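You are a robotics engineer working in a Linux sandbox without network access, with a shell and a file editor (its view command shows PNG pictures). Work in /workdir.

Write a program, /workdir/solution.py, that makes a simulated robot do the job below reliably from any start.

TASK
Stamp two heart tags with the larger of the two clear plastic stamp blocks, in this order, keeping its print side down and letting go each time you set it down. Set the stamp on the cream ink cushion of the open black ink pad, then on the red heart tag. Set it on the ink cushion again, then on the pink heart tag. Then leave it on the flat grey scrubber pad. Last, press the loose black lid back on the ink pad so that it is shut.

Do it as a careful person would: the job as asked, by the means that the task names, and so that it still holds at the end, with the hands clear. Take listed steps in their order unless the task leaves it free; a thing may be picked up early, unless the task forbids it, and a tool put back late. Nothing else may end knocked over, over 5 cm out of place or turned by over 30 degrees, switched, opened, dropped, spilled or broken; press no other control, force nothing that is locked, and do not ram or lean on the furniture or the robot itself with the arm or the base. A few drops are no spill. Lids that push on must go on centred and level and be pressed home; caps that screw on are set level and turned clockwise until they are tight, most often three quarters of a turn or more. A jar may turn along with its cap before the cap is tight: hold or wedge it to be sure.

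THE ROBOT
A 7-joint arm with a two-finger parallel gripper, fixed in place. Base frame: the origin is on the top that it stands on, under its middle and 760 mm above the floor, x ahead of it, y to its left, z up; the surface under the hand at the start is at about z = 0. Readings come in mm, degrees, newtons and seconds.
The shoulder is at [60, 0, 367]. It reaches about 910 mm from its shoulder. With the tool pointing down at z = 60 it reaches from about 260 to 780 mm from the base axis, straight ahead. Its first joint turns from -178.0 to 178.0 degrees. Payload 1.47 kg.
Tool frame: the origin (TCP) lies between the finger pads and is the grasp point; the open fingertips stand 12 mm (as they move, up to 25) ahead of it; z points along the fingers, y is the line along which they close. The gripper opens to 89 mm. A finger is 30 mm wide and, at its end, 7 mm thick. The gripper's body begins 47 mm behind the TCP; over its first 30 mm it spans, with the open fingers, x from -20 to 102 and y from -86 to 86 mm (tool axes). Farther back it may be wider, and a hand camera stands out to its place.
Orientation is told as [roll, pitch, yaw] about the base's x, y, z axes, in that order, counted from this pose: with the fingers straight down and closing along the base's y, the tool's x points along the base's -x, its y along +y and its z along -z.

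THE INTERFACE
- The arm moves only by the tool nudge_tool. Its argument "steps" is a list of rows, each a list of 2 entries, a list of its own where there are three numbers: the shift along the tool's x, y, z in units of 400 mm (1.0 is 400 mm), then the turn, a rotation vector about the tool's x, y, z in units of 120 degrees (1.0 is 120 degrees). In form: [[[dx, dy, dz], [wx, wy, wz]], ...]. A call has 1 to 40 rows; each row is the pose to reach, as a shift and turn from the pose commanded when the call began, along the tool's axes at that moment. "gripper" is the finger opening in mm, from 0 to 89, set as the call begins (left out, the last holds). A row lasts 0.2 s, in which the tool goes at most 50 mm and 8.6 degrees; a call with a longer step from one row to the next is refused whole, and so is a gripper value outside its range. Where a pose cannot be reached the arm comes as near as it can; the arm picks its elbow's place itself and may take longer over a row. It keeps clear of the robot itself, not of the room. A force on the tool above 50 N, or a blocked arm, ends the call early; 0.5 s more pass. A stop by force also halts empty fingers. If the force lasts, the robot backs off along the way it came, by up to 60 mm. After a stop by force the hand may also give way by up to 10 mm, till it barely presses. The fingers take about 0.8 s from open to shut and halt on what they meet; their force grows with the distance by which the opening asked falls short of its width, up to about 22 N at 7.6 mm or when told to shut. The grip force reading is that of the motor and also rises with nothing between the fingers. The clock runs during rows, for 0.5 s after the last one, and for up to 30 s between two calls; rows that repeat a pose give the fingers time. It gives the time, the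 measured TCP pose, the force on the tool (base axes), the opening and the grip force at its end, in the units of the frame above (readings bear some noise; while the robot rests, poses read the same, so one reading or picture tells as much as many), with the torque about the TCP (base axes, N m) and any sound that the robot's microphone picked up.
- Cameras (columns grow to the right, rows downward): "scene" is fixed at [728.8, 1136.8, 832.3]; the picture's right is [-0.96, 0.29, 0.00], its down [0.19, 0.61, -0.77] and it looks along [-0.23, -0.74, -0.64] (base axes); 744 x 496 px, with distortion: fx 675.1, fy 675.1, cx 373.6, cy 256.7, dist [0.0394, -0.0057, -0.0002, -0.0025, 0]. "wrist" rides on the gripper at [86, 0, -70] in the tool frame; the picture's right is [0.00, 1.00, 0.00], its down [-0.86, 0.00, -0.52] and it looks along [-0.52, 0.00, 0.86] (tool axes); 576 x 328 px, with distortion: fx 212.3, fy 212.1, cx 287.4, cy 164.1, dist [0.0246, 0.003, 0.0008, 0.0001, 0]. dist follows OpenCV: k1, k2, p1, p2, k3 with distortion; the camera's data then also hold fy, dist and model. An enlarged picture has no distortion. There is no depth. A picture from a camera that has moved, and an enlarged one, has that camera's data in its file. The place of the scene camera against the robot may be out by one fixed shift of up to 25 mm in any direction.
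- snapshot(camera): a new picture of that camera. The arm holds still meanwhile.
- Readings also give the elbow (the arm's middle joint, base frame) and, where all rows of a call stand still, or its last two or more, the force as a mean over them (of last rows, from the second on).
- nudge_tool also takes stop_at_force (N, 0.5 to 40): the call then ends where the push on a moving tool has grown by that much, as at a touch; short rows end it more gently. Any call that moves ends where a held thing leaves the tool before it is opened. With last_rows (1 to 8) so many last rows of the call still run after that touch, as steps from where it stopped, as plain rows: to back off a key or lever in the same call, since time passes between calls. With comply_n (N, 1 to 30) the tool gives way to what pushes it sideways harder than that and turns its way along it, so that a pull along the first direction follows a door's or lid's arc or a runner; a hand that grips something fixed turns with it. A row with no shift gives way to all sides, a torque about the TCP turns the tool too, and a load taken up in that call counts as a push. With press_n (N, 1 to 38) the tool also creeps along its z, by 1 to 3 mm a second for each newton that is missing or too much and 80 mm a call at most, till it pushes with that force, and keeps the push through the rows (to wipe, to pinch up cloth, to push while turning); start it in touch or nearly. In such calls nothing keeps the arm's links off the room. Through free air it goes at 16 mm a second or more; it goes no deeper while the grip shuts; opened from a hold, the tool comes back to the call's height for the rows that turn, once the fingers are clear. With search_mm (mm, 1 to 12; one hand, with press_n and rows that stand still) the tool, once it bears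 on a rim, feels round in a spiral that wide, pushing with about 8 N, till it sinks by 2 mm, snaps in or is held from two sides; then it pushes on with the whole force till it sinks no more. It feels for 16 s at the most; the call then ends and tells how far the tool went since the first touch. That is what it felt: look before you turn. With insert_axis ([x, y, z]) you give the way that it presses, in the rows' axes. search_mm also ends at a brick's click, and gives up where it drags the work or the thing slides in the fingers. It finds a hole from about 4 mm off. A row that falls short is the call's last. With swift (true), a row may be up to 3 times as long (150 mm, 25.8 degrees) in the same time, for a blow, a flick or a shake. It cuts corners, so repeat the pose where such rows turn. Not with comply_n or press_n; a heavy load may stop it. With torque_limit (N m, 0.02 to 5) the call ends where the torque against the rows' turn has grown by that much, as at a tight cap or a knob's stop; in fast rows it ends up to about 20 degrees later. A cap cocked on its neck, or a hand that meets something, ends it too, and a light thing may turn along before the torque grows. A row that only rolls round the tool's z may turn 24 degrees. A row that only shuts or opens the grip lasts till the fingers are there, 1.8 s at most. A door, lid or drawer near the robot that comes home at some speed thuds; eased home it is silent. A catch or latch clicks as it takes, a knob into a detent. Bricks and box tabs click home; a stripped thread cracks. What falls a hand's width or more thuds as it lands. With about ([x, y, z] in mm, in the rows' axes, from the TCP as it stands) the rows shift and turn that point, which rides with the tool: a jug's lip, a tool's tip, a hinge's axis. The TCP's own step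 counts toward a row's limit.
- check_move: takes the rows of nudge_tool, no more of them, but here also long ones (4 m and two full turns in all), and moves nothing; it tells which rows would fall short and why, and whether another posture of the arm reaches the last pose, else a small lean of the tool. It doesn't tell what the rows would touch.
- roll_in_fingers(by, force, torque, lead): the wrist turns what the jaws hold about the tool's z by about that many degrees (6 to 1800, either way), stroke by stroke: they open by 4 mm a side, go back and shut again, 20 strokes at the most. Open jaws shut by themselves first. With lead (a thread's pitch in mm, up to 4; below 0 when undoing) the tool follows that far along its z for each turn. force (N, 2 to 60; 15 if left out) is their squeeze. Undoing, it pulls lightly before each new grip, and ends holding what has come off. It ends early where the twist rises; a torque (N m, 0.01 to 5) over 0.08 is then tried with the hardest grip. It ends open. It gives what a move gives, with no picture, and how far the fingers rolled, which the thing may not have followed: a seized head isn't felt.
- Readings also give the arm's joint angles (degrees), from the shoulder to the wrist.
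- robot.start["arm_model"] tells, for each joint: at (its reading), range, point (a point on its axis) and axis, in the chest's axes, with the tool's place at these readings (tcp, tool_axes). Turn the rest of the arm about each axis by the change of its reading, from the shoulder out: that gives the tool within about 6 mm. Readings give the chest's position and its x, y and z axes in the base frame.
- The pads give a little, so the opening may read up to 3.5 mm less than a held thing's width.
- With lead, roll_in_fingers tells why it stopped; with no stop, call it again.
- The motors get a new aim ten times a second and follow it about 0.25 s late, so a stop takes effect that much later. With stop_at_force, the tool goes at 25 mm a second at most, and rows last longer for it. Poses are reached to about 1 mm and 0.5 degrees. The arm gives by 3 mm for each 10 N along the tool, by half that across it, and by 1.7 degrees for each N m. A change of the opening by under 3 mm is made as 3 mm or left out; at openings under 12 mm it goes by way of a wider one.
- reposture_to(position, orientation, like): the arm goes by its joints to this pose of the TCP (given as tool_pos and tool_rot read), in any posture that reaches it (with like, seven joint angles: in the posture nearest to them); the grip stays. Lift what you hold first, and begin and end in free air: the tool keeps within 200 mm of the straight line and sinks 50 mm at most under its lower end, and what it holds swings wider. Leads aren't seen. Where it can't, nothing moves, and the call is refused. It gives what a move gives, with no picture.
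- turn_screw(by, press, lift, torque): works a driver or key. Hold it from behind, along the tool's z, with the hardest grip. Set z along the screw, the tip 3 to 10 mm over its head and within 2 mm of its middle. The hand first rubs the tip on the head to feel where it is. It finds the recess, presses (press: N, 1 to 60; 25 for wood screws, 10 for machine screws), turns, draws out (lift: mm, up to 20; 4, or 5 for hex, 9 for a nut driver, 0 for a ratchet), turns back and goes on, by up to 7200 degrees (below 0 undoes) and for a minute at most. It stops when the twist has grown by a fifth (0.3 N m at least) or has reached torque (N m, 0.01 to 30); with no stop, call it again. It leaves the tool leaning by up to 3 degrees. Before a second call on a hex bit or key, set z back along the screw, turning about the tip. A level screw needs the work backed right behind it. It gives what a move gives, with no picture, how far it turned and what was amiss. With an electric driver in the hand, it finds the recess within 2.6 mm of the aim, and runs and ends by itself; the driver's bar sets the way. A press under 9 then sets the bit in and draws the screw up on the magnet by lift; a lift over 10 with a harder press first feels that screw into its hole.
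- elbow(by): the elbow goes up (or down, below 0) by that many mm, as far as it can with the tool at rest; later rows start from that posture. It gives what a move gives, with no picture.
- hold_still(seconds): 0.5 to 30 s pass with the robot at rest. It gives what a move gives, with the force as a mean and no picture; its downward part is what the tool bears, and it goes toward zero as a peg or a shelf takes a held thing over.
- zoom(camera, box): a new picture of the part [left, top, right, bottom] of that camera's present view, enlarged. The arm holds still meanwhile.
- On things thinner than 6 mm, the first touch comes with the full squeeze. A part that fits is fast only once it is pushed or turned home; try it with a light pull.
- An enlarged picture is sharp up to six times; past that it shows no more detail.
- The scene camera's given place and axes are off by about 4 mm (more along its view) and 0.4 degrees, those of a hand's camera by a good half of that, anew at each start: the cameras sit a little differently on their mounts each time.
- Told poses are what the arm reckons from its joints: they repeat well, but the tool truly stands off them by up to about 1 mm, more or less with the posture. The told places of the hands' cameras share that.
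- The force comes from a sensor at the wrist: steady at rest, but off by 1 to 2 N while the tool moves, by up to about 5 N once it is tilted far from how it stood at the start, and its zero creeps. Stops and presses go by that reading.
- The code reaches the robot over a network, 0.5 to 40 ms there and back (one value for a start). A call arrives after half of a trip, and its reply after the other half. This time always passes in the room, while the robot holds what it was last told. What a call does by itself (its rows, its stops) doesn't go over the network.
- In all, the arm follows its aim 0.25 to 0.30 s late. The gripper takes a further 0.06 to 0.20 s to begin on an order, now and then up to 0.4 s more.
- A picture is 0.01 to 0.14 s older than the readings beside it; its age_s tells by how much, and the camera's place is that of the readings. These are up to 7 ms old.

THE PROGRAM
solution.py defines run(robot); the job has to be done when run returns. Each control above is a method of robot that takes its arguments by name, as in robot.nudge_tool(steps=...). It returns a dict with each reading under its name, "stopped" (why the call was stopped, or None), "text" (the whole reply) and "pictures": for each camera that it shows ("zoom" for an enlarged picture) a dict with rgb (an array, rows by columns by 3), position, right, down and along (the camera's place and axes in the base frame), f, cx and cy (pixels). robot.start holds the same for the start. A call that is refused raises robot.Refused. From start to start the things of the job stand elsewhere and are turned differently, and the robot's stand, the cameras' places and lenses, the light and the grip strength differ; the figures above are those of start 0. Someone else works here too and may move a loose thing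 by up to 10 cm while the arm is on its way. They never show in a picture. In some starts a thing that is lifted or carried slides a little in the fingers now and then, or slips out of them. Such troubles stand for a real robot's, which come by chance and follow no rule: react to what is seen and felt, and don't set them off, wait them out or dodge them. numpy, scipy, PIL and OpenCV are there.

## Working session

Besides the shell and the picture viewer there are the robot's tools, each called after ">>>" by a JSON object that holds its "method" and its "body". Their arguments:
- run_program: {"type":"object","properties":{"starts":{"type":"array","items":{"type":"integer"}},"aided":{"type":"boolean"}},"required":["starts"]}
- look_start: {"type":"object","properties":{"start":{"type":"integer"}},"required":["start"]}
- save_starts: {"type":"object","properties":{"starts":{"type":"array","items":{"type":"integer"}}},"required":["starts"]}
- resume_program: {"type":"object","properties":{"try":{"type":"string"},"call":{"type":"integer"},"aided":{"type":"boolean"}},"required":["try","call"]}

Start 0 reads:
time_s: 0.0
tool_pos: [197.2, 312.1, 210.1]
tool_rot: [0.0, 0.0, 0.1]
wrist_force: [0.0, 0.0, 0.0]
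torque: [0.0, 0.0, 0.0]
grip_width: 88.8
grasp_force: 0.1
joint angles: [59.9, -13.8, 6.6, 152.7, 2.3, 41.1, -115.6]
elbow: [45.0, -14.0, 664.1]
chest position: [0.1, 0.0, 367.1]
chest axes: [[1.0, 0.0002, 0.0], [-0.0002, 1.0, 0.0], [0.0, 0.0, 1.0]]
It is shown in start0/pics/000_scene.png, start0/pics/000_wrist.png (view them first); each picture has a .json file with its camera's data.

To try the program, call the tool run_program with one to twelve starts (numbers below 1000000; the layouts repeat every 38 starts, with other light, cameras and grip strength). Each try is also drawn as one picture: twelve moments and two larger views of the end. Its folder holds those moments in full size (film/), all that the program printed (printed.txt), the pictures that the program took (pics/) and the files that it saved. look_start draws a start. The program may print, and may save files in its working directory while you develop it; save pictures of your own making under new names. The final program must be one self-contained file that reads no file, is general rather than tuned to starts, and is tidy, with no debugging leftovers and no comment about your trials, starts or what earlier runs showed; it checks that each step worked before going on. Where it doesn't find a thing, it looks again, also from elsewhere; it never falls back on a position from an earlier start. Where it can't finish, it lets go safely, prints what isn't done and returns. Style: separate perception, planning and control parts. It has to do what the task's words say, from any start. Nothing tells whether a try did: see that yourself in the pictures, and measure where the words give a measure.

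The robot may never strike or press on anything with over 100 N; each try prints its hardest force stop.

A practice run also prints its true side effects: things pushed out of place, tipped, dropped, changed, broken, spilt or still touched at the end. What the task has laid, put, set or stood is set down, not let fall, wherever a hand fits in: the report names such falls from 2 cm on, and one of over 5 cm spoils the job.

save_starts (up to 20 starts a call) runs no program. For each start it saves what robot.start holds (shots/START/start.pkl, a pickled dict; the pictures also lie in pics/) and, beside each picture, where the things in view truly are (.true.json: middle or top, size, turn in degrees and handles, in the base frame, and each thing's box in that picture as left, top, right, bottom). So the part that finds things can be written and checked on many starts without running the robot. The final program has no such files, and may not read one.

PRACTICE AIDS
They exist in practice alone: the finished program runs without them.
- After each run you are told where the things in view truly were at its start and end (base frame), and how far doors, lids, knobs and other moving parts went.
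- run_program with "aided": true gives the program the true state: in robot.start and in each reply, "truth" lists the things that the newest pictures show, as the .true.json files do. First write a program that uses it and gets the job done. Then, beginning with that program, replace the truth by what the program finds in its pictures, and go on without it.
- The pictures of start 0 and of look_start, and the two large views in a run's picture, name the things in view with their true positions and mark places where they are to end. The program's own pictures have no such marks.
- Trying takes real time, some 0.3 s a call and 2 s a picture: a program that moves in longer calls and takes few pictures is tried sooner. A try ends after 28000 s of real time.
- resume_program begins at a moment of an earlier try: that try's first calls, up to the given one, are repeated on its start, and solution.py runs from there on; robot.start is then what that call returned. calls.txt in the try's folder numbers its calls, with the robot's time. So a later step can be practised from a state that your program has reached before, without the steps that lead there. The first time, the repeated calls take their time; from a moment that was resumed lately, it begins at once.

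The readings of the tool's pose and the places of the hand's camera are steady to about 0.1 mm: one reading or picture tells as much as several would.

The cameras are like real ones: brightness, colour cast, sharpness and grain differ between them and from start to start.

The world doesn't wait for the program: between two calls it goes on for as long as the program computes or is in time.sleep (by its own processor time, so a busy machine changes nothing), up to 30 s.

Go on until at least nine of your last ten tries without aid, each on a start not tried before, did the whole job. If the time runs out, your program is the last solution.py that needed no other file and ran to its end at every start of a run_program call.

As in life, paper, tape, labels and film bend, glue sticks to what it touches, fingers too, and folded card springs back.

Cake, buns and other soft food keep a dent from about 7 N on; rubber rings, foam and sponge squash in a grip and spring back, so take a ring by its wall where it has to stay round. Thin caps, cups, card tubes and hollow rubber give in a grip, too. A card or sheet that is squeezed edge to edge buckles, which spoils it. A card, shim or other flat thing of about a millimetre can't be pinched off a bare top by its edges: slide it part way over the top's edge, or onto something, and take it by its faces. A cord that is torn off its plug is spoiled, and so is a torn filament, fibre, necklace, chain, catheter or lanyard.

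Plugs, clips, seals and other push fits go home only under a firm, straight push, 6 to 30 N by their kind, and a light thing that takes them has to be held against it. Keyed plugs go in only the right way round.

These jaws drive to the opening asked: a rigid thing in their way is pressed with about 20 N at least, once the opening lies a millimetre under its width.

```bash
cd /workdir; ls -laR . | head -50; cat start0/pics/*.json; nproc; free -g; python3 -c "import cv2, scipy, numpy; print(cv2.__version__, scipy.__version__, numpy.__version__)"
```

```text
.:
total 16
drwxr-xr-x  4 agent agent 4096 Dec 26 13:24 .
drwxr-xr-x 22 root  root  4096 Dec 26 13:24 ..
drwxr-xr-x  2 agent agent 4096 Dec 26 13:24 pics
drwxr-xr-x  3 agent agent 4096 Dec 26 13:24 start0

./pics:
total 8
drwxr-xr-x 2 agent agent 4096 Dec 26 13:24 .
drwxr-xr-x 4 agent agent 4096 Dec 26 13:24 ..

./start0:
total 12
drwxr-xr-x 3 agent agent 4096 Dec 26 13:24 .
drwxr-xr-x 4 agent agent 4096 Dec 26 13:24 ..
drwxr-xr-x 2 agent agent 4096 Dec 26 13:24 pics

./start0/pics:
total 800
drwxr-xr-x 2 agent agent   4096 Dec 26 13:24 .
drwxr-xr-x 3 agent agent   4096 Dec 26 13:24 ..
-rw-r--r-- 1 agent agent    275 Jan  1  1970 000_scene.json
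-rw-r--r-- 1 agent agent 491903 Jan  1  1970 000_scene.png
-rw-r--r-- 1 agent agent    270 Jan  1  1970 000_wrist.json
-rw-r--r-- 1 agent agent 307012 Jan  1  1970 000_wrist.png
{"position": [728.8, 1136.8, 832.3], "right": [-0.9557, 0.2942, 0.0], "down": [0.1874, 0.6088, -0.7708], "along": [-0.2268, -0.7367, -0.637], "f": 675.1, "cx": 373.6, "cy": 256.7, "fy": 675.1, "dist": [0.0394, -0.0057, -0.0002, -0.0025, 0], "model": "radial", "age_s": 0.097}{"position": [111.5, 312.5, 280.7], "right": [-0.0014, 1.0, -0.0016], "down": [0.8557, 0.0021, 0.5174], "along": [0.5174, -0.0006, -0.8557], "f": 212.3, "cx": 287.4, "cy": 164.1, "fy": 212.1, "dist": [0.0246, 0.003, 0.0008, 0.0001, 0], "model": "radial", "age_s": 0.031}2
               total        used        free      shared  buff/cache   available
Mem:               3           0           3           0           0           3
Swap:              0           0           0
4.12.0 1.16.1 2.3.5
```

View /workdir/start0/pics/000_scene.png

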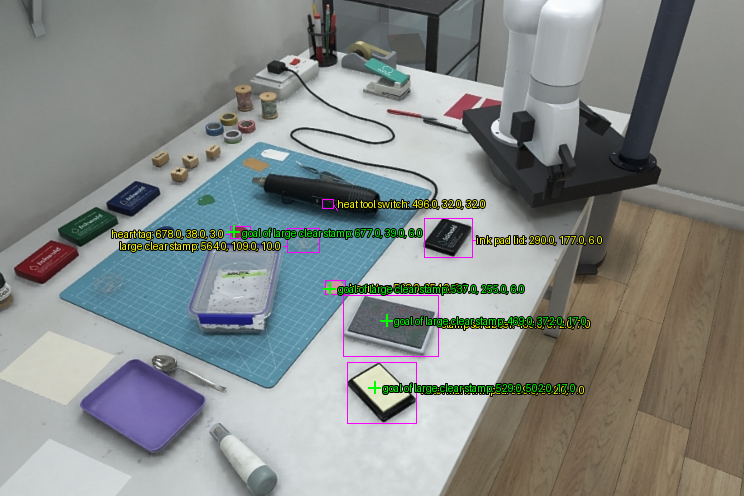

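View /workdir/start0/pics/000_wrist.png

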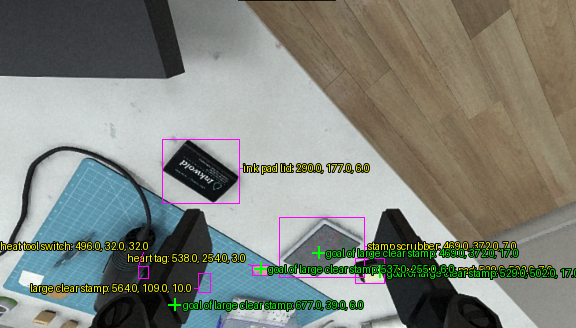

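>>> {"method": "save_starts", "body": {"starts": [0,1,2,3,4,5,6,7,8,9,10,11,12,13,14,15,16,17,18,19]}}

```text
shots/0: start.pkl, pics/000_scene.true.json, pics/000_wrist.true.json
shots/1: start.pkl, pics/000_scene.true.json, pics/000_wrist.true.json
shots/2: start.pkl, pics/000_scene.true.json, pics/000_wrist.true.json
shots/3: start.pkl, pics/000_scene.true.json, pics/000_wrist.true.json
shots/4: start.pkl, pics/000_scene.true.json, pics/000_wrist.true.json
shots/5: start.pkl, pics/000_scene.true.json, pics/000_wrist.true.json
shots/6: start.pkl, pics/000_scene.true.json, pics/000_wrist.true.json
shots/7: start.pkl, pics/000_scene.true.json, pics/000_wrist.true.json
shots/8: start.pkl, pics/000_scene.true.json, pics/000_wrist.true.json
shots/9: start.pkl, pics/000_scene.true.json, pics/000_wrist.true.json
shots/10: start.pkl, pics/000_scene.true.json, pics/000_wrist.true.json
shots/11: start.pkl, pics/000_scene.true.json, pics/000_wrist.true.json
shots/12: start.pkl, pics/000_scene.true.json, pics/000_wrist.true.json
shots/13: start.pkl, pics/000_scene.true.json, pics/000_wrist.true.json
shots/14: start.pkl, pics/000_scene.true.json, pics/000_wrist.true.json
shots/15: start.pkl, pics/000_scene.true.json, pics/000_wrist.true.json
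shots/16: start.pkl, pics/000_scene.true.json, pics/000_wrist.true.json
shots/17: start.pkl, pics/000_scene.true.json, pics/000_wrist.true.json
shots/18: start.pkl, pics/000_scene.true.json, pics/000_wrist.true.json
shots/19: start.pkl, pics/000_scene.true.json, pics/000_wrist.true.json
```

```bash
cd /workdir; ls -R shots/0; cat shots/0/pics/000_scene.true.json; echo; cat shots/0/pics/000_wrist.true.json; echo; python3 -c "
import pickle
d=pickle.load(open('shots/0/start.pkl','rb'))
for k,v in d.items():
    if k=='pictures':
        for c,p in v.items():
            print(c,{a:(b if a!='rgb' else b.shape) for a,b in p.items()})
    else: print(k,repr(v))
"
```

```text
shots/0:
pics
start.pkl

shots/0/pics:
000_scene.json
000_scene.png
000_scene.true.json
000_wrist.json
000_wrist.png
000_wrist.true.json
{"time_s": 0.0, "things": [{"name": "large clear stamp", "centre": [564.0, 109.0, 10.0], "size": [65.0, 65.0, 13.0], "yaw": -78.0, "tilt": 0, "foot_top_z": [3.0, 16.0], "box": [287, 228, 319, 252]}, {"name": "watermark ink pad", "centre": [529.0, 502.0, 7.0], "size": [94.0, 65.0, 14.0], "yaw": -69.0, "tilt": 0, "foot_top_z": [0.0, 14.0], "box": [347, 362, 416, 423]}, {"name": "heart tag", "centre": [678.0, 38.0, 3.0], "size": [39.0, 39.0, 0.0], "yaw": -114.0, "tilt": 0, "foot_top_z": [3.0, 3.0], "box": [230, 226, 250, 238]}, {"name": "heart tag", "centre": [538.0, 254.0, 3.0], "size": [39.0, 39.0, 0.0], "yaw": -135.0, "tilt": 0, "foot_top_z": [3.0, 3.0], "box": [325, 280, 345, 294]}, {"name": "stamp scrubber", "centre": [469.0, 372.0, 7.0], "size": [140.0, 100.0, 14.0], "yaw": 144.0, "tilt": 0, "foot_top_z": [0.0, 14.0], "box": [343, 295, 438, 356]}, {"name": "ink pad lid", "centre": [290.0, 177.0, 6.0], "size": [94.0, 65.0, 11.0], "yaw": -135.0, "tilt": 0, "foot_top_z":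 [0.0, 11.0], "box": [424, 218, 472, 257]}, {"name": "heat tool switch", "centre": [496.0, 32.0, 32.0], "moves": "turns", "axis": [0.01, 0.0, -1.0], "pivot": [495.0, 32.0, 32.0], "now": -0.0, "shut_open": [0.0, -22.0], "box": [322, 199, 333, 208]}]}
{"time_s": 0.0, "things": [{"name": "large clear stamp", "centre": [564.0, 109.0, 10.0], "size": [65.0, 65.0, 13.0], "yaw": -78.0, "tilt": 0, "foot_top_z": [3.0, 16.0], "box": [198, 273, 210, 292]}, {"name": "watermark ink pad", "centre": [529.0, 502.0, 7.0], "size": [94.0, 65.0, 14.0], "yaw": -69.0, "tilt": 0, "foot_top_z": [0.0, 14.0], "box": [355, 258, 384, 283]}, {"name": "heart tag", "centre": [678.0, 38.0, 3.0], "size": [39.0, 39.0, 0.0], "yaw": -114.0, "tilt": 0, "foot_top_z": [3.0, 3.0]}, {"name": "heart tag", "centre": [538.0, 254.0, 3.0], "size": [39.0, 39.0, 0.0], "yaw": -135.0, "tilt": 0, "foot_top_z": [3.0, 3.0], "box": [252, 265, 269, 275]}, {"name": "stamp scrubber", "centre": [469.0, 372.0, 7.0], "size": [140.0, 100.0, 14.0], "yaw": 144.0, "tilt": 0, "foot_top_z": [0.0, 14.0], "box": [279, 217, 364, 277]}, {"name": "ink pad lid", "centre": [290.0, 177.0, 6.0], "size": [94.0, 65.0, 11.0], "yaw": -135.0, "tilt": 0, "foot_top_z": [0.0, 11.0], "box": [162, 139, 239, 203]}, {"name": "heat tool switch", "centre": [496.0, 32.0, 32.0], "moves": "turns", "axis": [0.01, 0.0, -1.0], "pivot": [495.0, 32.0, 32.0], "now": -0.0, "shut_open": [0.0, -22.0], "box": [138, 266, 148, 278]}]}
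stopped None
text 'time_s: 0.0\ntool_pos: [197.2, 312.1, 210.1]\ntool_rot: [0.0, 0.0, 0.1]\nwrist_force: [0.0, 0.0, 0.0]\ntorque: [0.0, 0.0, 0.0]\ngrip_width: 88.8\ngrasp_force: 0.1\njoint angles: [59.9, -13.8, 6.6, 152.7, 2.3, 41.1, -115.6]\nelbow: [45.0, -14.0, 664.1]\nchest position: [0.1, 0.0, 367.1]\nchest axes: [[1.0, 0.0002, 0.0], [-0.0002, 1.0, 0.0], [0.0, 0.0, 1.0]]'
time_s 0.0
tool_pos [197.2, 312.1, 210.1]
tool_rot [0.0, 0.0, 0.1]
wrist_force [0.0, 0.0, 0.0]
torque [0.0, 0.0, 0.0]
grip_width 88.8
grasp_force 0.1
joint angles [59.9, -13.8, 6.6, 152.7, 2.3, 41.1, -115.6]
elbow [45.0, -14.0, 664.1]
chest position [0.1, 0.0, 367.1]
chest axes [[1.0, 0.0002, 0.0], [-0.0002, 1.0, 0.0], [0.0, 0.0, 1.0]]
scene {'position': array([ 728.8, 1136.8,  832.3]), 'right': array([-0.9557,  0.2942,  0.    ]), 'down': array([ 0.1874,  0.6088, -0.7708]), 'along': array([-0.2268, -0.7367, -0.637 ]), 'f': 675.1, 'cx': 373.6, 'cy': 256.7, 'fy': 675.1, 'dist': array([ 0.0394, -0.0057, -0.0002, -0.0025,  0.    ]), 'model': 'radial', 'age_s': 0.097, 'rgb': (496, 744, 3)}
wrist {'position': array([111.5, 312.5, 280.7]), 'right': array([-0.0014,  1.    , -0.0016]), 'down': array([0.8557, 0.0021, 0.5174]), 'along': array([ 5.174e-01, -6.000e-04, -8.557e-01]), 'f': 212.3, 'cx': 287.4, 'cy': 164.1, 'fy': 212.1, 'dist': array([0.0246, 0.003 , 0.0008, 0.0001, 0.    ]), 'model': 'radial', 'age_s': 0.031, 'rgb': (328, 576, 3)}
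arm_model {'at': [59.89, -13.79, 6.58, 152.65, 2.33, 41.08, -115.6], 'range': [[-175.0, 175.0], [-116.0, 118.0], [-175.0, 175.0], [-3.0, 181.0], [-175.0, 175.0], [-95.0, 178.0], [-175.0, 175.0]], 'point': [[60.0, 0.0, 0.0], [60.0, 0.0, 0.0], [25.0, -60.4, 284.6], [45.2, -13.6, 297.0], [164.4, 243.6, 89.7], [164.4, 243.6, 89.7], [197.1, 312.1, -7.3]], 'axis': [[0.0, 0.0, 1.0], [-0.865, 0.5017, 0.0], [-0.1196, -0.2062, 0.9712], [-0.9152, 0.4022, -0.0273], [0.2831, 0.593, -0.7538], [-0.9027, 0.4302, -0.0006], [0.0005, -0.0003, -1.0]], 'slides': [False, False, False, False, False, False, False], 'tcp': [197.2, 312.1, -157.1], 'tool_axes': [[-1.0, -0.002, -0.0005], [-0.002, 1.0, -0.0003], [0.0005, -0.0003, -1.0]]}
```

View /workdir/shots/0/pics/000_scene.png

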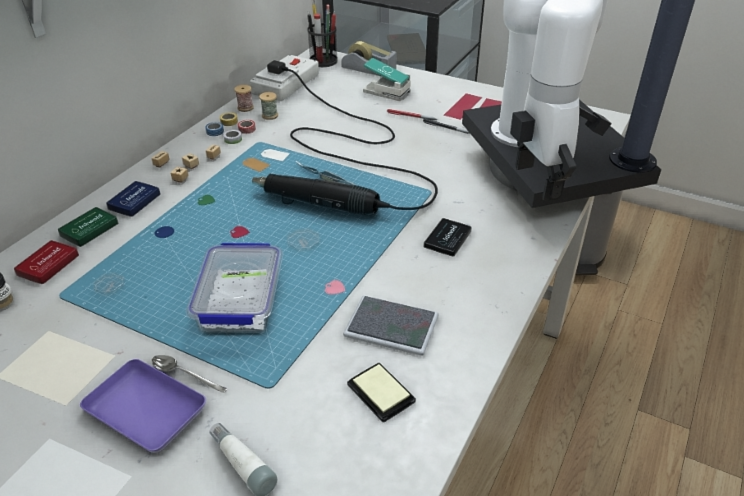

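```bash
cd /workdir; mkdir -p dev; cat > dev/sheet.py <<'E'
import sys, cv2, numpy as np
def sheet(files, out, cols=2, scale=1):
    ims=[cv2.imread(f) if isinstance(f,str) else f for f in files]
    h=max(i.shape[0] for i in ims); w=max(i.shape[1] for i in ims)
    rows=(len(ims)+cols-1)//cols
    S=np.zeros((rows*h,cols*w,3),np.uint8)
    for k,i in enumerate(ims):
        S[k//cols*h:k//cols*h+i.shape[0],k%cols*w:k%cols*w+i.shape[1]]=i
    if scale!=1: S=cv2.resize(S,None,fx=scale,fy=scale,interpolation=cv2.INTER_AREA if scale<1 else cv2.INTER_CUBIC)
    cv2.imwrite(out,S)
E
python3 -c "
import sys; sys.path.insert(0,'dev')
from sheet import *
for a in range(0,3):
    sheet([f'shots/{i}/pics/000_scene.png' for i in range(1+a*6,7+a*6)],f'dev/s{a}.png')
import json,pickle
for i in range(20):
    d=pickle.load(open(f'shots/{i}/start.pkl','rb'))
    print(i,d['tool_pos'],d['tool_rot'],d['pictures']['scene']['position'],d['pictures']['scene']['f'],d['pictures']['wrist']['f'],d['pictures']['scene']['rgb'].shape,d['pictures']['wrist']['rgb'].shape, d['chest position'])
    for t in json.load(open(f'shots/{i}/pics/000_scene.true.json'))['things']:
        print('    ',t['name'],t['centre'],t.get('size'),t.get('yaw'),t.get('foot_top_z'), 'r=%d'%np.hypot(*t['centre'][:2]))
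"
```

```text
0 [197.2, 312.1, 210.1] [0.0, 0.0, 0.1] [ 728.8 1136.8  832.3] 675.1 212.3 (496, 744, 3) (328, 576, 3) [0.1, 0.0, 367.1]
     large clear stamp [564.0, 109.0, 10.0] [65.0, 65.0, 13.0] -78.0 [3.0, 16.0] r=574
     watermark ink pad [529.0, 502.0, 7.0] [94.0, 65.0, 14.0] -69.0 [0.0, 14.0] r=729
     heart tag [678.0, 38.0, 3.0] [39.0, 39.0, 0.0] -114.0 [3.0, 3.0] r=679
     heart tag [538.0, 254.0, 3.0] [39.0, 39.0, 0.0] -135.0 [3.0, 3.0] r=594
     stamp scrubber [469.0, 372.0, 7.0] [140.0, 100.0, 14.0] 144.0 [0.0, 14.0] r=598
     ink pad lid [290.0, 177.0, 6.0] [94.0, 65.0, 11.0] -135.0 [0.0, 11.0] r=339
     heat tool switch [496.0, 32.0, 32.0] None None None r=497
1 [252.3, 327.9, 233.1] [0.0, 0.0, 0.0] [640.6 742.  671.3] 531.9 212.3 (496, 744, 3) (328, 576, 3) [-0.1, 0.1, 367.0]
     large clear stamp [403.0, 112.0, 10.0] [65.0, 65.0, 13.0] -131.0 [3.0, 16.0] r=418
     watermark ink pad [445.0, 442.0, 7.0] [94.0, 65.0, 14.0] 56.0 [0.0, 14.0] r=627
     heart tag [607.0, -33.0, 3.0] [39.0, 39.0, 0.0] -114.0 [3.0, 3.0] r=607
     heart tag [467.0, 183.0, 3.0] [39.0, 39.0, 0.0] -135.0 [3.0, 3.0] r=501
     stamp scrubber [323.0, 326.0, 7.0] [140.0, 100.0, 14.0] -60.0 [0.0, 14.0] r=458
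     ink pad lid [219.0, 106.0, 6.0] [94.0, 65.0, 11.0] -135.0 [0.0, 11.0] r=243
2 [533.2, 25.6, 206.3] [-0.1, 0.0, 0.0] [-170.9  566.2  635.5] 647.1 212.3 (496, 744, 3) (328, 576, 3) [-0.1, 0.2, 367.0]
     large clear stamp [581.0, 107.0, 10.0] [65.0, 65.0, 13.0] -58.0 [3.0, 16.0] r=590
     watermark ink pad [467.0, 508.0, 7.0] [94.0, 65.0, 14.0] -117.0 [0.0, 14.0] r=690
     heart tag [678.0, 38.0, 3.0] [39.0, 39.0, 0.0] -114.0 [3.0, 3.0] r=679
     heart tag [538.0, 253.0, 3.0] [39.0, 39.0, 0.0] -135.0 [3.0, 3.0] r=594
     stamp scrubber [339.0, 364.0, 7.0] [140.0, 100.0, 14.0] 62.0 [0.0, 14.0] r=497
     heat tool switch [496.0, 32.0, 32.0] None None None r=497
     heat tool [504.0, -8.0, 32.0] [300.0, 56.0, 56.0] -35.0 [3.0, 61.0] r=504
     wire stand [557.0, -46.0, 13.0] None None None r=558
     craft mat [636.0, 71.0, 2.0] [610.0, 457.0, 3.0] -135.0 [0.0, 3.0] r=639
     cross-lock tweezers [471.0, -104.0, 10.0] [164.0, 14.0, 14.0] -51.0 [3.0, 17.0] r=482
     right powder box latch [676.0, 150.0, 51.0] None None None r=692
     tweezer arm [454.0, -96.0, 8.0] None None None r=464
     heart tag [729.0, -93.0, 3.0] [39.0, 39.0, 0.0] -126.0 [3.0, 3.0] r=734
     powder box lid [706.0, 238.0, 55.0] [184.0, 140.0, 8.0] -108.0 [51.0, 59.0] r=745
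     gift tag [608.0, -205.0, 3.0] [36.0, 62.0, 0.0] -143.0 [3.0, 3.0] r=641
     gift tag [559.0, -233.0, 3.0] [36.0, 62.0, 0.0] -129.0 [3.0, 3.0] r=605
3 [533.7, -19.8, 233.0] [0.1, -0.1, 0.0] [-34.8 517.4 749.8] 606.7 212.3 (496, 744, 3) (328, 576, 3) [0.1, -0.0, 367.2]
     large clear stamp [631.0, 84.0, 10.0] [65.0, 65.0, 13.0] -126.0 [3.0, 16.0] r=636
     watermark ink pad [588.0, 478.0, 7.0] [94.0, 65.0, 14.0] 42.0 [0.0, 14.0] r=757
     heart tag [678.0, 38.0, 3.0] [39.0, 39.0, 0.0] -114.0 [3.0, 3.0] r=679
     heart tag [538.0, 253.0, 3.0] [39.0, 39.0, 0.0] -135.0 [3.0, 3.0] r=594
     stamp scrubber [401.0, 342.0, 7.0] [140.0, 100.0, 14.0] 75.0 [0.0, 14.0] r=527
     heat tool [504.0, -8.0, 32.0] [300.0, 56.0, 56.0] -35.0 [3.0, 61.0] r=504
     heat tool switch [496.0, 32.0, 32.0] None None None r=497
     wire stand [557.0, -46.0, 13.0] None None None r=558
     cross-lock tweezers [471.0, -104.0, 10.0] [164.0, 14.0, 14.0] -51.0 [3.0, 17.0] r=482
     tweezer arm [454.0, -96.0, 8.0] None None None r=464
     craft mat [636.0, 71.0, 2.0] [610.0, 457.0, 3.0] -135.0 [0.0, 3.0] r=639
     right powder box latch [676.0, 150.0, 51.0] None None None r=692
     gift tag [608.0, -205.0, 3.0] [36.0, 62.0, 0.0] -143.0 [3.0, 3.0] r=641
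     heart tag [729.0, -93.0, 3.0] [39.0, 39.0, 0.0] -126.0 [3.0, 3.0] r=734
     gift tag [559.0, -233.0, 3.0] [36.0, 62.0, 0.0] -129.0 [3.0, 3.0] r=605
     heat tool cord [364.0, -227.0, 8.0] None None None r=428
4 [533.8, 24.1, 202.8] [0.1, -0.1, 0.0] [-92.1 450.7 761. ] 670.2 212.3 (496, 744, 3) (328, 576, 3) [0.1, -0.1, 366.9]
     large clear stamp [526.0, 156.0, 10.0] [65.0, 65.0, 13.0] 167.0 [3.0, 16.0] r=548
     watermark ink pad [503.0, 483.0, 7.0] [94.0, 65.0, 14.0] -8.0 [0.0, 14.0] r=697
     heart tag [678.0, 38.0, 3.0] [39.0, 39.0, 0.0] -114.0 [3.0, 3.0] r=679
     heart tag [538.0, 253.0, 3.0] [39.0, 39.0, 0.0] -135.0 [3.0, 3.0] r=594
     stamp scrubber [405.0, 332.0, 7.0] [140.0, 100.0, 14.0] 87.0 [0.0, 14.0] r=523
     heat tool switch [496.0, 32.0, 32.0] None None None r=497
     heat tool [504.0, -8.0, 32.0] [300.0, 56.0, 56.0] -35.0 [3.0, 61.0] r=504
     wire stand [557.0, -46.0, 13.0] None None None r=558
     craft mat [636.0, 71.0, 2.0] [610.0, 457.0, 3.0] -135.0 [0.0, 3.0] r=639
     cross-lock tweezers [471.0, -104.0, 10.0] [164.0, 14.0, 14.0] -51.0 [3.0, 17.0] r=482
     tweezer arm [454.0, -96.0, 8.0] None None None r=464
     right powder box latch [676.0, 150.0, 51.0] None None None r=692
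     heart tag [729.0, -93.0, 3.0] [39.0, 39.0, 0.0] -126.0 [3.0, 3.0] r=734
     powder box lid [706.0, 238.0, 55.0] [184.0, 140.0, 8.0] -108.0 [51.0, 59.0] r=745
     gift tag [608.0, -205.0, 3.0] [36.0, 62.0, 0.0] -143.0 [3.0, 3.0] r=641
     gift tag [559.0, -233.0, 3.0] [36.0, 62.0, 0.0] -129.0 [3.0, 3.0] r=605
5 [522.7, 109.4, 217.8] [0.0, -0.1, 0.0] [-184.1  627.6  571.8] 584.7 212.3 (496, 744, 3) (328, 576, 3) [-0.0, 0.0, 367.1]
     large clear stamp [524.0, 103.0, 10.0] [65.0, 65.0, 13.0] 44.0 [3.0, 16.0] r=534
     watermark ink pad [610.0, 468.0, 7.0] [94.0, 65.0, 14.0] -11.0 [0.0, 14.0] r=768
     heart tag [643.0, 2.0, 3.0] [39.0, 39.0, 0.0] -114.0 [3.0, 3.0] r=643
     heart tag [502.0, 218.0, 3.0] [39.0, 39.0, 0.0] -135.0 [3.0, 3.0] r=547
     stamp scrubber [286.0, 362.0, 7.0] [140.0, 100.0, 14.0] 92.0 [0.0, 14.0] r=461
     right powder box latch [641.0, 115.0, 51.0] None None None r=651
     heat tool switch [460.0, -3.0, 32.0] None None None r=460
     powder box lid [670.0, 203.0, 55.0] [184.0, 140.0, 8.0] -108.0 [51.0, 59.0] r=700
     craft mat [601.0, 35.0, 2.0] [610.0, 457.0, 3.0] -135.0 [0.0, 3.0] r=602
     heat tool [468.0, -43.0, 32.0] [300.0, 56.0, 56.0] -35.0 [3.0, 61.0] r=469
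     embossing powder box [670.0, 203.0, 29.0] [181.0, 122.0, 52.0] -108.0 [3.0, 55.0] r=700
     wire stand [522.0, -81.0, 13.0] None None None r=528
     left powder box latch [699.0, 291.0, 51.0] None None None r=757
     cross-lock tweezers [436.0, -140.0, 10.0] [164.0, 14.0, 14.0] -51.0 [3.0, 17.0] r=457
     tweezer arm [419.0, -132.0, 8.0] None None None r=439
     ink pad lid [255.0, 141.0, 6.0] [94.0, 65.0, 11.0] -135.0 [0.0, 11.0] r=291
6 [356.7, 274.8, 292.8] [0.0, 0.0, 0.0] [1062.8  429.4  616.2] 635.7 212.3 (496, 744, 3) (328, 576, 3) [-0.0, -0.0, 366.8]
     large clear stamp [525.0, 180.0, 10.0] [65.0, 65.0, 13.0] 36.0 [3.0, 16.0] r=555
     watermark ink pad [559.0, 445.0, 7.0] [94.0, 65.0, 14.0] 94.0 [0.0, 14.0] r=714
     heart tag [678.0, 38.0, 3.0] [39.0, 39.0, 0.0] -114.0 [3.0, 3.0] r=679
     heart tag [538.0, 254.0, 3.0] [39.0, 39.0, 0.0] -135.0 [3.0, 3.0] r=594
     stamp scrubber [238.0, 299.0, 7.0] [140.0, 100.0, 14.0] 71.0 [0.0, 14.0] r=382
     ink pad lid [290.0, 177.0, 6.0] [94.0, 65.0, 11.0] -135.0 [0.0, 11.0] r=339
     heat tool switch [496.0, 32.0, 32.0] None None None r=497
     heat tool [504.0, -8.0, 32.0] [300.0, 56.0, 56.0] -35.0 [3.0, 61.0] r=504
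     right powder box latch [676.0, 150.0, 51.0] None None None r=692
     powder box lid [706.0, 238.0, 55.0] [184.0, 140.0, 8.0] -108.0 [51.0, 59.0] r=745
     embossing powder box [706.0, 238.0, 29.0] [181.0, 122.0, 52.0] -108.0 [3.0, 55.0] r=745
7 [534.0, 14.1, 233.4] [0.0, -0.1, -0.1] [149.2 578.6 816.5] 496.5 212.3 (496, 744, 3) (328, 576, 3) [0.1, 0.1, 367.1]
     large clear stamp [473.0, 115.0, 10.0] [65.0, 65.0, 13.0] 154.0 [3.0, 16.0] r=486
     watermark ink pad [433.0, 428.0, 7.0] [94.0, 65.0, 14.0] 155.0 [0.0, 14.0] r=608
     heart tag [643.0, 2.0, 3.0] [39.0, 39.0, 0.0] -114.0 [3.0, 3.0] r=643
     heart tag [502.0, 218.0, 3.0] [39.0, 39.0, 0.0] -135.0 [3.0, 3.0] r=547
     stamp scrubber [250.0, 347.0, 7.0] [140.0, 100.0, 14.0] -162.0 [0.0, 14.0] r=427
     heat tool switch [460.0, -3.0, 32.0] None None None r=460
     heat tool [468.0, -43.0, 32.0] [300.0, 56.0, 56.0] -35.0 [3.0, 61.0] r=469
     right powder box latch [641.0, 115.0, 51.0] None None None r=651
     wire stand [522.0, -81.0, 13.0] None None None r=528
     craft mat [601.0, 35.0, 2.0] [610.0, 457.0, 3.0] -135.0 [0.0, 3.0] r=602
     cross-lock tweezers [436.0, -140.0, 10.0] [164.0, 14.0, 14.0] -51.0 [3.0, 17.0] r=457
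     powder box lid [670.0, 203.0, 55.0] [184.0, 140.0, 8.0] -108.0 [51.0, 59.0] r=700
     tweezer arm [419.0, -132.0, 8.0] None None None r=439
     heart tag [693.0, -128.0, 3.0] [39.0, 39.0, 0.0] -126.0 [3.0, 3.0] r=704
     embossing powder box [670.0, 203.0, 29.0] [181.0, 122.0, 52.0] -108.0 [3.0, 55.0] r=700
     gift tag [573.0, -240.0, 3.0] [36.0, 62.0, 0.0] -143.0 [3.0, 3.0] r=621
8 [516.9, -133.9, 194.6] [0.0, 0.0, 0.0] [595.  755.9 791.9] 502.5 212.3 (496, 744, 3) (328, 576, 3) [0.0, -0.1, 367.0]
     large clear stamp [587.0, 93.0, 10.0] [65.0, 65.0, 13.0] -131.0 [3.0, 16.0] r=594
     watermark ink pad [633.0, 475.0, 7.0] [94.0, 65.0, 14.0] 90.0 [0.0, 14.0] r=791
     heart tag [678.0, 38.0, 3.0] [39.0, 39.0, 0.0] -114.0 [3.0, 3.0] r=679
     heart tag [538.0, 254.0, 3.0] [39.0, 39.0, 0.0] -135.0 [3.0, 3.0] r=594
     stamp scrubber [428.0, 451.0, 7.0] [140.0, 100.0, 14.0] -25.0 [0.0, 14.0] r=621
     cross-lock tweezers [471.0, -104.0, 10.0] [164.0, 14.0, 14.0] -51.0 [3.0, 17.0] r=482
     tweezer arm [454.0, -96.0, 8.0] None None None r=464
     wire stand [557.0, -46.0, 13.0] None None None r=558
     heat tool [504.0, -8.0, 32.0] [300.0, 56.0, 56.0] -35.0 [3.0, 61.0] r=504
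     gift tag [559.0, -233.0, 3.0] [36.0, 62.0, 0.0] -129.0 [3.0, 3.0] r=605
     gift tag [608.0, -205.0, 3.0] [36.0, 62.0, 0.0] -143.0 [3.0, 3.0] r=641
     heat tool switch [496.0, 32.0, 32.0] None None None r=497
     heat tool cord [364.0, -227.0, 8.0] None None None r=428
     joy stamp [693.0, -269.0, 12.0] [30.0, 20.0, 24.0] -130.0 [0.0, 24.0] r=743
     heart tag [729.0, -93.0, 3.0] [39.0, 39.0, 0.0] -126.0 [3.0, 3.0] r=734
     washi tape roll [640.0, -336.0, 8.0] [42.0, 40.0, 15.0] -88.0 [0.0, 15.0] r=722
9 [471.0, 251.9, 279.1] [0.0, 0.0, 0.1] [-240.8  733.3 1006.2] 675.1 212.3 (496, 744, 3) (328, 576, 3) [0.0, -0.1, 367.1]
     large clear stamp [490.0, 96.0, 10.0] [65.0, 65.0, 13.0] -90.0 [3.0, 16.0] r=499
     watermark ink pad [488.0, 492.0, 7.0] [94.0, 65.0, 14.0] -28.0 [0.0, 14.0] r=692
     heart tag [643.0, 2.0, 3.0] [39.0, 39.0, 0.0] -114.0 [3.0, 3.0] r=643
     heart tag [502.0, 218.0, 3.0] [39.0, 39.0, 0.0] -135.0 [3.0, 3.0] r=547
     stamp scrubber [397.0, 352.0, 7.0] [140.0, 100.0, 14.0] 168.0 [0.0, 14.0] r=530
     powder box lid [670.0, 203.0, 55.0] [184.0, 140.0, 8.0] -108.0 [51.0, 59.0] r=700
     right powder box latch [641.0, 115.0, 51.0] None None None r=651
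     left powder box latch [699.0, 291.0, 51.0] None None None r=757
     embossing powder box [670.0, 203.0, 29.0] [181.0, 122.0, 52.0] -108.0 [3.0, 55.0] r=700
     heat tool switch [460.0, -3.0, 32.0] None None None r=460
     ink pad lid [255.0, 141.0, 6.0] [94.0, 65.0, 11.0] -135.0 [0.0, 11.0] r=291
     craft mat [601.0, 35.0, 2.0] [610.0, 457.0, 3.0] -135.0 [0.0, 3.0] r=602
     heat tool [468.0, -43.0, 32.0] [300.0, 56.0, 56.0] -35.0 [3.0, 61.0] r=469
     teaspoon [771.0, 347.0, 7.0] [140.0, 29.0, 14.0] -43.0 [0.0, 14.0] r=845
     wire stand [522.0, -81.0, 13.0] None None None r=528
     brush cap [737.0, 477.0, 11.0] [22.0, 22.0, 28.0] -136.0 [-3.0, 25.0] r=877
10 [205.8, 481.6, 198.7] [0.0, 0.0, 0.0] [693.6 820.9 658. ] 509.1 212.3 (496, 744, 3) (328, 576, 3) [-0.2, -0.0, 367.0]
     large clear stamp [508.0, 165.0, 10.0] [65.0, 65.0, 13.0] 120.0 [3.0, 16.0] r=534
     watermark ink pad [563.0, 495.0, 7.0] [94.0, 65.0, 14.0] 25.0 [0.0, 14.0] r=749
     heart tag [678.0, 38.0, 3.0] [39.0, 39.0, 0.0] -114.0 [3.0, 3.0] r=679
     heart tag [538.0, 254.0, 3.0] [39.0, 39.0, 0.0] -135.0 [3.0, 3.0] r=594
     stamp scrubber [428.0, 306.0, 7.0] [140.0, 100.0, 14.0] -140.0 [0.0, 14.0] r=526
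     ink pad lid [290.0, 177.0, 6.0] [94.0, 65.0, 11.0] -135.0 [0.0, 11.0] r=339
11 [478.9, 236.0, 266.8] [0.0, 0.0, 0.0] [-49.5 485.8 757.9] 523.6 212.3 (496, 744, 3) (328, 576, 3) [-0.0, 0.1, 367.0]
     large clear stamp [500.0, 74.0, 10.0] [65.0, 65.0, 13.0] 142.0 [3.0, 16.0] r=505
     watermark ink pad [295.0, 417.0, 7.0] [94.0, 65.0, 14.0] -134.0 [0.0, 14.0] r=510
     heart tag [643.0, 2.0, 3.0] [39.0, 39.0, 0.0] -114.0 [3.0, 3.0] r=643
     heart tag [502.0, 218.0, 3.0] [39.0, 39.0, 0.0] -135.0 [3.0, 3.0] r=547
     stamp scrubber [438.0, 314.0, 7.0] [140.0, 100.0, 14.0] 69.0 [0.0, 14.0] r=538
     powder box lid [670.0, 203.0, 55.0] [184.0, 140.0, 8.0] -108.0 [51.0, 59.0] r=700
     right powder box latch [641.0, 115.0, 51.0] None None None r=651
     left powder box latch [699.0, 291.0, 51.0] None None None r=757
     embossing powder box [670.0, 203.0, 29.0] [181.0, 122.0, 52.0] -108.0 [3.0, 55.0] r=700
     heat tool switch [460.0, -3.0, 32.0] None None None r=460
     craft mat [601.0, 35.0, 2.0] [610.0, 457.0, 3.0] -135.0 [0.0, 3.0] r=602
     ink pad lid [255.0, 141.0, 6.0] [94.0, 65.0, 11.0] -135.0 [0.0, 11.0] r=291
     heat tool [468.0, -43.0, 32.0] [300.0, 56.0, 56.0] -35.0 [3.0, 61.0] r=469
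     wire stand [522.0, -81.0, 13.0] None None None r=528
     teaspoon [771.0, 347.0, 7.0] [140.0, 29.0, 14.0] -43.0 [0.0, 14.0] r=845
     brush cap [737.0, 477.0, 11.0] [22.0, 22.0, 28.0] -136.0 [-3.0, 25.0] r=877
12 [533.8, -10.4, 198.3] [-0.1, 0.0, 0.1] [-245.9  501.2  625.2] 672.4 212.3 (496, 744, 3) (328, 576, 3) [-0.1, 0.1, 366.9]
     large clear stamp [511.0, 194.0, 10.0] [65.0, 65.0, 13.0] -30.0 [3.0, 16.0] r=546
     watermark ink pad [448.0, 316.0, 7.0] [94.0, 65.0, 14.0] -170.0 [0.0, 14.0] r=548
     heart tag [678.0, 38.0, 3.0] [39.0, 39.0, 0.0] -114.0 [3.0, 3.0] r=679
     heart tag [538.0, 253.0, 3.0] [39.0, 39.0, 0.0] -135.0 [3.0, 3.0] r=594
     stamp scrubber [424.0, 492.0, 7.0] [140.0, 100.0, 14.0] -149.0 [0.0, 14.0] r=649
     heat tool [504.0, -8.0, 32.0] [300.0, 56.0, 56.0] -35.0 [3.0, 61.0] r=504
     heat tool switch [496.0, 32.0, 32.0] None None None r=497
     wire stand [557.0, -46.0, 13.0] None None None r=558
     cross-lock tweezers [471.0, -104.0, 10.0] [164.0, 14.0, 14.0] -51.0 [3.0, 17.0] r=482
     tweezer arm [454.0, -96.0, 8.0] None None None r=464
     craft mat [636.0, 71.0, 2.0] [610.0, 457.0, 3.0] -135.0 [0.0, 3.0] r=639
     right powder box latch [676.0, 150.0, 51.0] None None None r=692
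     gift tag [608.0, -205.0, 3.0] [36.0, 62.0, 0.0] -143.0 [3.0, 3.0] r=641
     heart tag [729.0, -93.0, 3.0] [39.0, 39.0, 0.0] -126.0 [3.0, 3.0] r=734
     gift tag [559.0, -233.0, 3.0] [36.0, 62.0, 0.0] -129.0 [3.0, 3.0] r=605
     powder box lid [706.0, 238.0, 55.0] [184.0, 140.0, 8.0] -108.0 [51.0, 59.0] r=745
13 [207.3, 367.8, 225.3] [0.1, 0.0, 0.0] [1069.5  159.2  736.7] 675.1 212.3 (496, 744, 3) (328, 576, 3) [-0.0, -0.1, 366.9]
     large clear stamp [501.0, 88.0, 10.0] [65.0, 65.0, 13.0] -70.0 [3.0, 16.0] r=508
     watermark ink pad [547.0, 491.0, 7.0] [94.0, 65.0, 14.0] 84.0 [0.0, 14.0] r=735
     heart tag [643.0, 2.0, 3.0] [39.0, 39.0, 0.0] -114.0 [3.0, 3.0] r=643
     heart tag [502.0, 218.0, 3.0] [39.0, 39.0, 0.0] -135.0 [3.0, 3.0] r=547
     stamp scrubber [363.0, 456.0, 7.0] [140.0, 100.0, 14.0] 42.0 [0.0, 14.0] r=582
     ink pad lid [255.0, 141.0, 6.0] [94.0, 65.0, 11.0] -135.0 [0.0, 11.0] r=291
14 [534.3, 9.2, 194.7] [0.1, 0.0, -0.1] [-473.5  630.7  778.1] 675.1 212.3 (496, 744, 3) (328, 576, 3) [-0.0, 0.2, 367.1]
     large clear stamp [569.0, 144.0, 10.0] [65.0, 65.0, 13.0] 142.0 [3.0, 16.0] r=586
     watermark ink pad [526.0, 478.0, 7.0] [94.0, 65.0, 14.0] 110.0 [0.0, 14.0] r=710
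     heart tag [678.0, 38.0, 3.0] [39.0, 39.0, 0.0] -114.0 [3.0, 3.0] r=679
     heart tag [538.0, 253.0, 3.0] [39.0, 39.0, 0.0] -135.0 [3.0, 3.0] r=594
     stamp scrubber [330.0, 354.0, 7.0] [140.0, 100.0, 14.0] 105.0 [0.0, 14.0] r=483
     heat tool [504.0, -8.0, 32.0] [300.0, 56.0, 56.0] -35.0 [3.0, 61.0] r=504
     heat tool switch [496.0, 32.0, 32.0] None None None r=497
     wire stand [557.0, -46.0, 13.0] None None None r=558
     cross-lock tweezers [471.0, -104.0, 10.0] [164.0, 14.0, 14.0] -51.0 [3.0, 17.0] r=482
     craft mat [636.0, 71.0, 2.0] [610.0, 457.0, 3.0] -135.0 [0.0, 3.0] r=639
     tweezer arm [454.0, -96.0, 8.0] None None None r=464
     right powder box latch [676.0, 150.0, 51.0] None None None r=692
     heart tag [729.0, -93.0, 3.0] [39.0, 39.0, 0.0] -126.0 [3.0, 3.0] r=734
     gift tag [608.0, -205.0, 3.0] [36.0, 62.0, 0.0] -143.0 [3.0, 3.0] r=641
     gift tag [559.0, -233.0, 3.0] [36.0, 62.0, 0.0] -129.0 [3.0, 3.0] r=605
     powder box lid [706.0, 238.0, 55.0] [184.0, 140.0, 8.0] -108.0 [51.0, 59.0] r=745
15 [532.8, 34.5, 219.0] [0.2, 0.0, 0.0] [ -1.  541.4 720.1] 507.8 212.3 (496, 744, 3) (328, 576, 3) [0.1, 0.1, 367.1]
     large clear stamp [609.0, 71.0, 10.0] [65.0, 65.0, 13.0] 85.0 [3.0, 16.0] r=613
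     watermark ink pad [520.0, 388.0, 7.0] [94.0, 65.0, 14.0] -99.0 [0.0, 14.0] r=648
     heart tag [678.0, 38.0, 3.0] [39.0, 39.0, 0.0] -114.0 [3.0, 3.0] r=679
     heart tag [538.0, 253.0, 3.0] [39.0, 39.0, 0.0] -135.0 [3.0, 3.0] r=594
     stamp scrubber [308.0, 363.0, 7.0] [140.0, 100.0, 14.0] 91.0 [0.0, 14.0] r=476
     heat tool switch [496.0, 32.0, 32.0] None None None r=497
     heat tool [504.0, -8.0, 32.0] [300.0, 56.0, 56.0] -35.0 [3.0, 61.0] r=504
     wire stand [557.0, -46.0, 13.0] None None None r=558
     craft mat [636.0, 71.0, 2.0] [610.0, 457.0, 3.0] -135.0 [0.0, 3.0] r=639
     right powder box latch [676.0, 150.0, 51.0] None None None r=692
     cross-lock tweezers [471.0, -104.0, 10.0] [164.0, 14.0, 14.0] -51.0 [3.0, 17.0] r=482
     tweezer arm [454.0, -96.0, 8.0] None None None r=464
     powder box lid [706.0, 238.0, 55.0] [184.0, 140.0, 8.0] -108.0 [51.0, 59.0] r=745
     heart tag [729.0, -93.0, 3.0] [39.0, 39.0, 0.0] -126.0 [3.0, 3.0] r=734
     gift tag [608.0, -205.0, 3.0] [36.0, 62.0, 0.0] -143.0 [3.0, 3.0] r=641
     embossing powder box [706.0, 238.0, 29.0] [181.0, 122.0, 52.0] -108.0 [3.0, 55.0] r=745
16 [496.7, -196.7, 268.2] [0.0, 0.0, 0.0] [-56.2 513.5 680. ] 518.2 212.3 (496, 744, 3) (328, 576, 3) [0.1, 0.1, 366.9]
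     large clear stamp [518.0, 95.0, 10.0] [65.0, 65.0, 13.0] 23.0 [3.0, 16.0] r=526
     watermark ink pad [407.0, 350.0, 7.0] [94.0, 65.0, 14.0] -110.0 [0.0, 14.0] r=536
     heart tag [643.0, 2.0, 3.0] [39.0, 39.0, 0.0] -114.0 [3.0, 3.0] r=643
     heart tag [502.0, 218.0, 3.0] [39.0, 39.0, 0.0] -135.0 [3.0, 3.0] r=547
     stamp scrubber [185.0, 243.0, 7.0] [140.0, 100.0, 14.0] -160.0 [0.0, 14.0] r=305
     gift tag [523.0, -269.0, 3.0] [36.0, 62.0, 0.0] -129.0 [3.0, 3.0] r=588
     cross-lock tweezers [436.0, -140.0, 10.0] [164.0, 14.0, 14.0] -51.0 [3.0, 17.0] r=457
     gift tag [573.0, -240.0, 3.0] [36.0, 62.0, 0.0] -143.0 [3.0, 3.0] r=621
     tweezer arm [419.0, -132.0, 8.0] None None None r=439
     wire stand [522.0, -81.0, 13.0] None None None r=528
     heat tool [468.0, -43.0, 32.0] [300.0, 56.0, 56.0] -35.0 [3.0, 61.0] r=469
     heat tool switch [460.0, -3.0, 32.0] None None None r=460
     heat tool cord [328.0, -263.0, 8.0] None None None r=420
     joy stamp [658.0, -304.0, 12.0] [30.0, 20.0, 24.0] -130.0 [0.0, 24.0] r=724
     washi tape roll [605.0, -371.0, 8.0] [42.0, 40.0, 15.0] -88.0 [0.0, 15.0] r=709
     heart tag [693.0, -128.0, 3.0] [39.0, 39.0, 0.0] -126.0 [3.0, 3.0] r=704
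17 [525.2, 99.8, 216.8] [0.0, -0.1, -0.1] [1008.6  534.9  733.8] 516.8 212.3 (496, 744, 3) (328, 576, 3) [0.1, -0.2, 367.1]
     large clear stamp [481.0, 197.0, 10.0] [65.0, 65.0, 13.0] -123.0 [3.0, 16.0] r=519
     watermark ink pad [647.0, 472.0, 7.0] [94.0, 65.0, 14.0] -125.0 [0.0, 14.0] r=800
     heart tag [678.0, 38.0, 3.0] [39.0, 39.0, 0.0] -114.0 [3.0, 3.0] r=679
     heart tag [538.0, 253.0, 3.0] [39.0, 39.0, 0.0] -135.0 [3.0, 3.0] r=594
     stamp scrubber [466.0, 496.0, 7.0] [140.0, 100.0, 14.0] 46.0 [0.0, 14.0] r=680
     heat tool switch [496.0, 32.0, 32.0] None None None r=497
     heat tool [504.0, -8.0, 32.0] [300.0, 56.0, 56.0] -35.0 [3.0, 61.0] r=504
     right powder box latch [676.0, 150.0, 51.0] None None None r=692
     craft mat [636.0, 71.0, 2.0] [610.0, 457.0, 3.0] -135.0 [0.0, 3.0] r=639
     wire stand [557.0, -46.0, 13.0] None None None r=558
     powder box lid [706.0, 238.0, 55.0] [184.0, 140.0, 8.0] -108.0 [51.0, 59.0] r=745
     cross-lock tweezers [471.0, -104.0, 10.0] [164.0, 14.0, 14.0] -51.0 [3.0, 17.0] r=482
     tweezer arm [454.0, -96.0, 8.0] None None None r=464
     embossing powder box [706.0, 238.0, 29.0] [181.0, 122.0, 52.0] -108.0 [3.0, 55.0] r=745
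     ink pad lid [290.0, 177.0, 6.0] [94.0, 65.0, 11.0] -135.0 [0.0, 11.0] r=339
     left powder box latch [735.0, 326.0, 51.0] None None None r=804
18 [483.4, 4.7, 300.0] [0.0, -0.1, 0.0] [ 99.3 580.9 788.9] 555.0 212.3 (496, 744, 3) (328, 576, 3) [0.0, -0.0, 367.0]
     large clear stamp [598.0, 105.0, 10.0] [65.0, 65.0, 13.0] -43.0 [3.0, 16.0] r=607
     watermark ink pad [572.0, 442.0, 7.0] [94.0, 65.0, 14.0] -147.0 [0.0, 14.0] r=722
     heart tag [678.0, 38.0, 3.0] [39.0, 39.0, 0.0] -114.0 [3.0, 3.0] r=679
     heart tag [538.0, 254.0, 3.0] [39.0, 39.0, 0.0] -135.0 [3.0, 3.0] r=594
     stamp scrubber [372.0, 355.0, 7.0] [140.0, 100.0, 14.0] 155.0 [0.0, 14.0] r=514
     heat tool [504.0, -8.0, 32.0] [300.0, 56.0, 56.0] -35.0 [3.0, 61.0] r=504
     heat tool switch [496.0, 32.0, 32.0] None None None r=497
     wire stand [557.0, -46.0, 13.0] None None None r=558
     cross-lock tweezers [471.0, -104.0, 10.0] [164.0, 14.0, 14.0] -51.0 [3.0, 17.0] r=482
     tweezer arm [454.0, -96.0, 8.0] None None None r=464
     craft mat [636.0, 71.0, 2.0] [610.0, 457.0, 3.0] -135.0 [0.0, 3.0] r=639
     right powder box latch [676.0, 150.0, 51.0] None None None r=692
     gift tag [608.0, -205.0, 3.0] [36.0, 62.0, 0.0] -143.0 [3.0, 3.0] r=641
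     gift tag [559.0, -233.0, 3.0] [36.0, 62.0, 0.0] -129.0 [3.0, 3.0] r=605
     ink pad lid [290.0, 177.0, 6.0] [94.0, 65.0, 11.0] -135.0 [0.0, 11.0] r=339
     heat tool cord [364.0, -227.0, 8.0] None None None r=428
19 [533.0, 29.2, 247.7] [-0.1, 0.0, 0.1] [1141.4  164.7  670. ] 675.1 212.3 (496, 744, 3) (328, 576, 3) [0.0, -0.2, 367.0]
     large clear stamp [438.0, 146.0, 10.0] [65.0, 65.0, 13.0] -84.0 [3.0, 16.0] r=461
     watermark ink pad [503.0, 328.0, 7.0] [94.0, 65.0, 14.0] -153.0 [0.0, 14.0] r=600
     heart tag [643.0, 2.0, 3.0] [39.0, 39.0, 0.0] -114.0 [3.0, 3.0] r=643
     heart tag [502.0, 218.0, 3.0] [39.0, 39.0, 0.0] -135.0 [3.0, 3.0] r=547
     stamp scrubber [457.0, 474.0, 7.0] [140.0, 100.0, 14.0] -130.0 [0.0, 14.0] r=658
     heat tool switch [460.0, -3.0, 32.0] None None None r=460
     heat tool [468.0, -43.0, 32.0] [300.0, 56.0, 56.0] -35.0 [3.0, 61.0] r=469
     right powder box latch [641.0, 115.0, 51.0] None None None r=651
     craft mat [601.0, 35.0, 2.0] [610.0, 457.0, 3.0] -135.0 [0.0, 3.0] r=602
     wire stand [522.0, -81.0, 13.0] None None None r=528
     powder box lid [670.0, 203.0, 55.0] [184.0, 140.0, 8.0] -108.0 [51.0, 59.0] r=700
     cross-lock tweezers [436.0, -140.0, 10.0] [164.0, 14.0, 14.0] -51.0 [3.0, 17.0] r=457
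     tweezer arm [419.0, -132.0, 8.0] None None None r=439
     embossing powder box [670.0, 203.0, 29.0] [181.0, 122.0, 52.0] -108.0 [3.0, 55.0] r=700
     heart tag [693.0, -128.0, 3.0] [39.0, 39.0, 0.0] -126.0 [3.0, 3.0] r=704
     round tag [785.0, -43.0, 3.0] [38.0, 38.0, 0.0] -105.0 [3.0, 3.0] r=786
```

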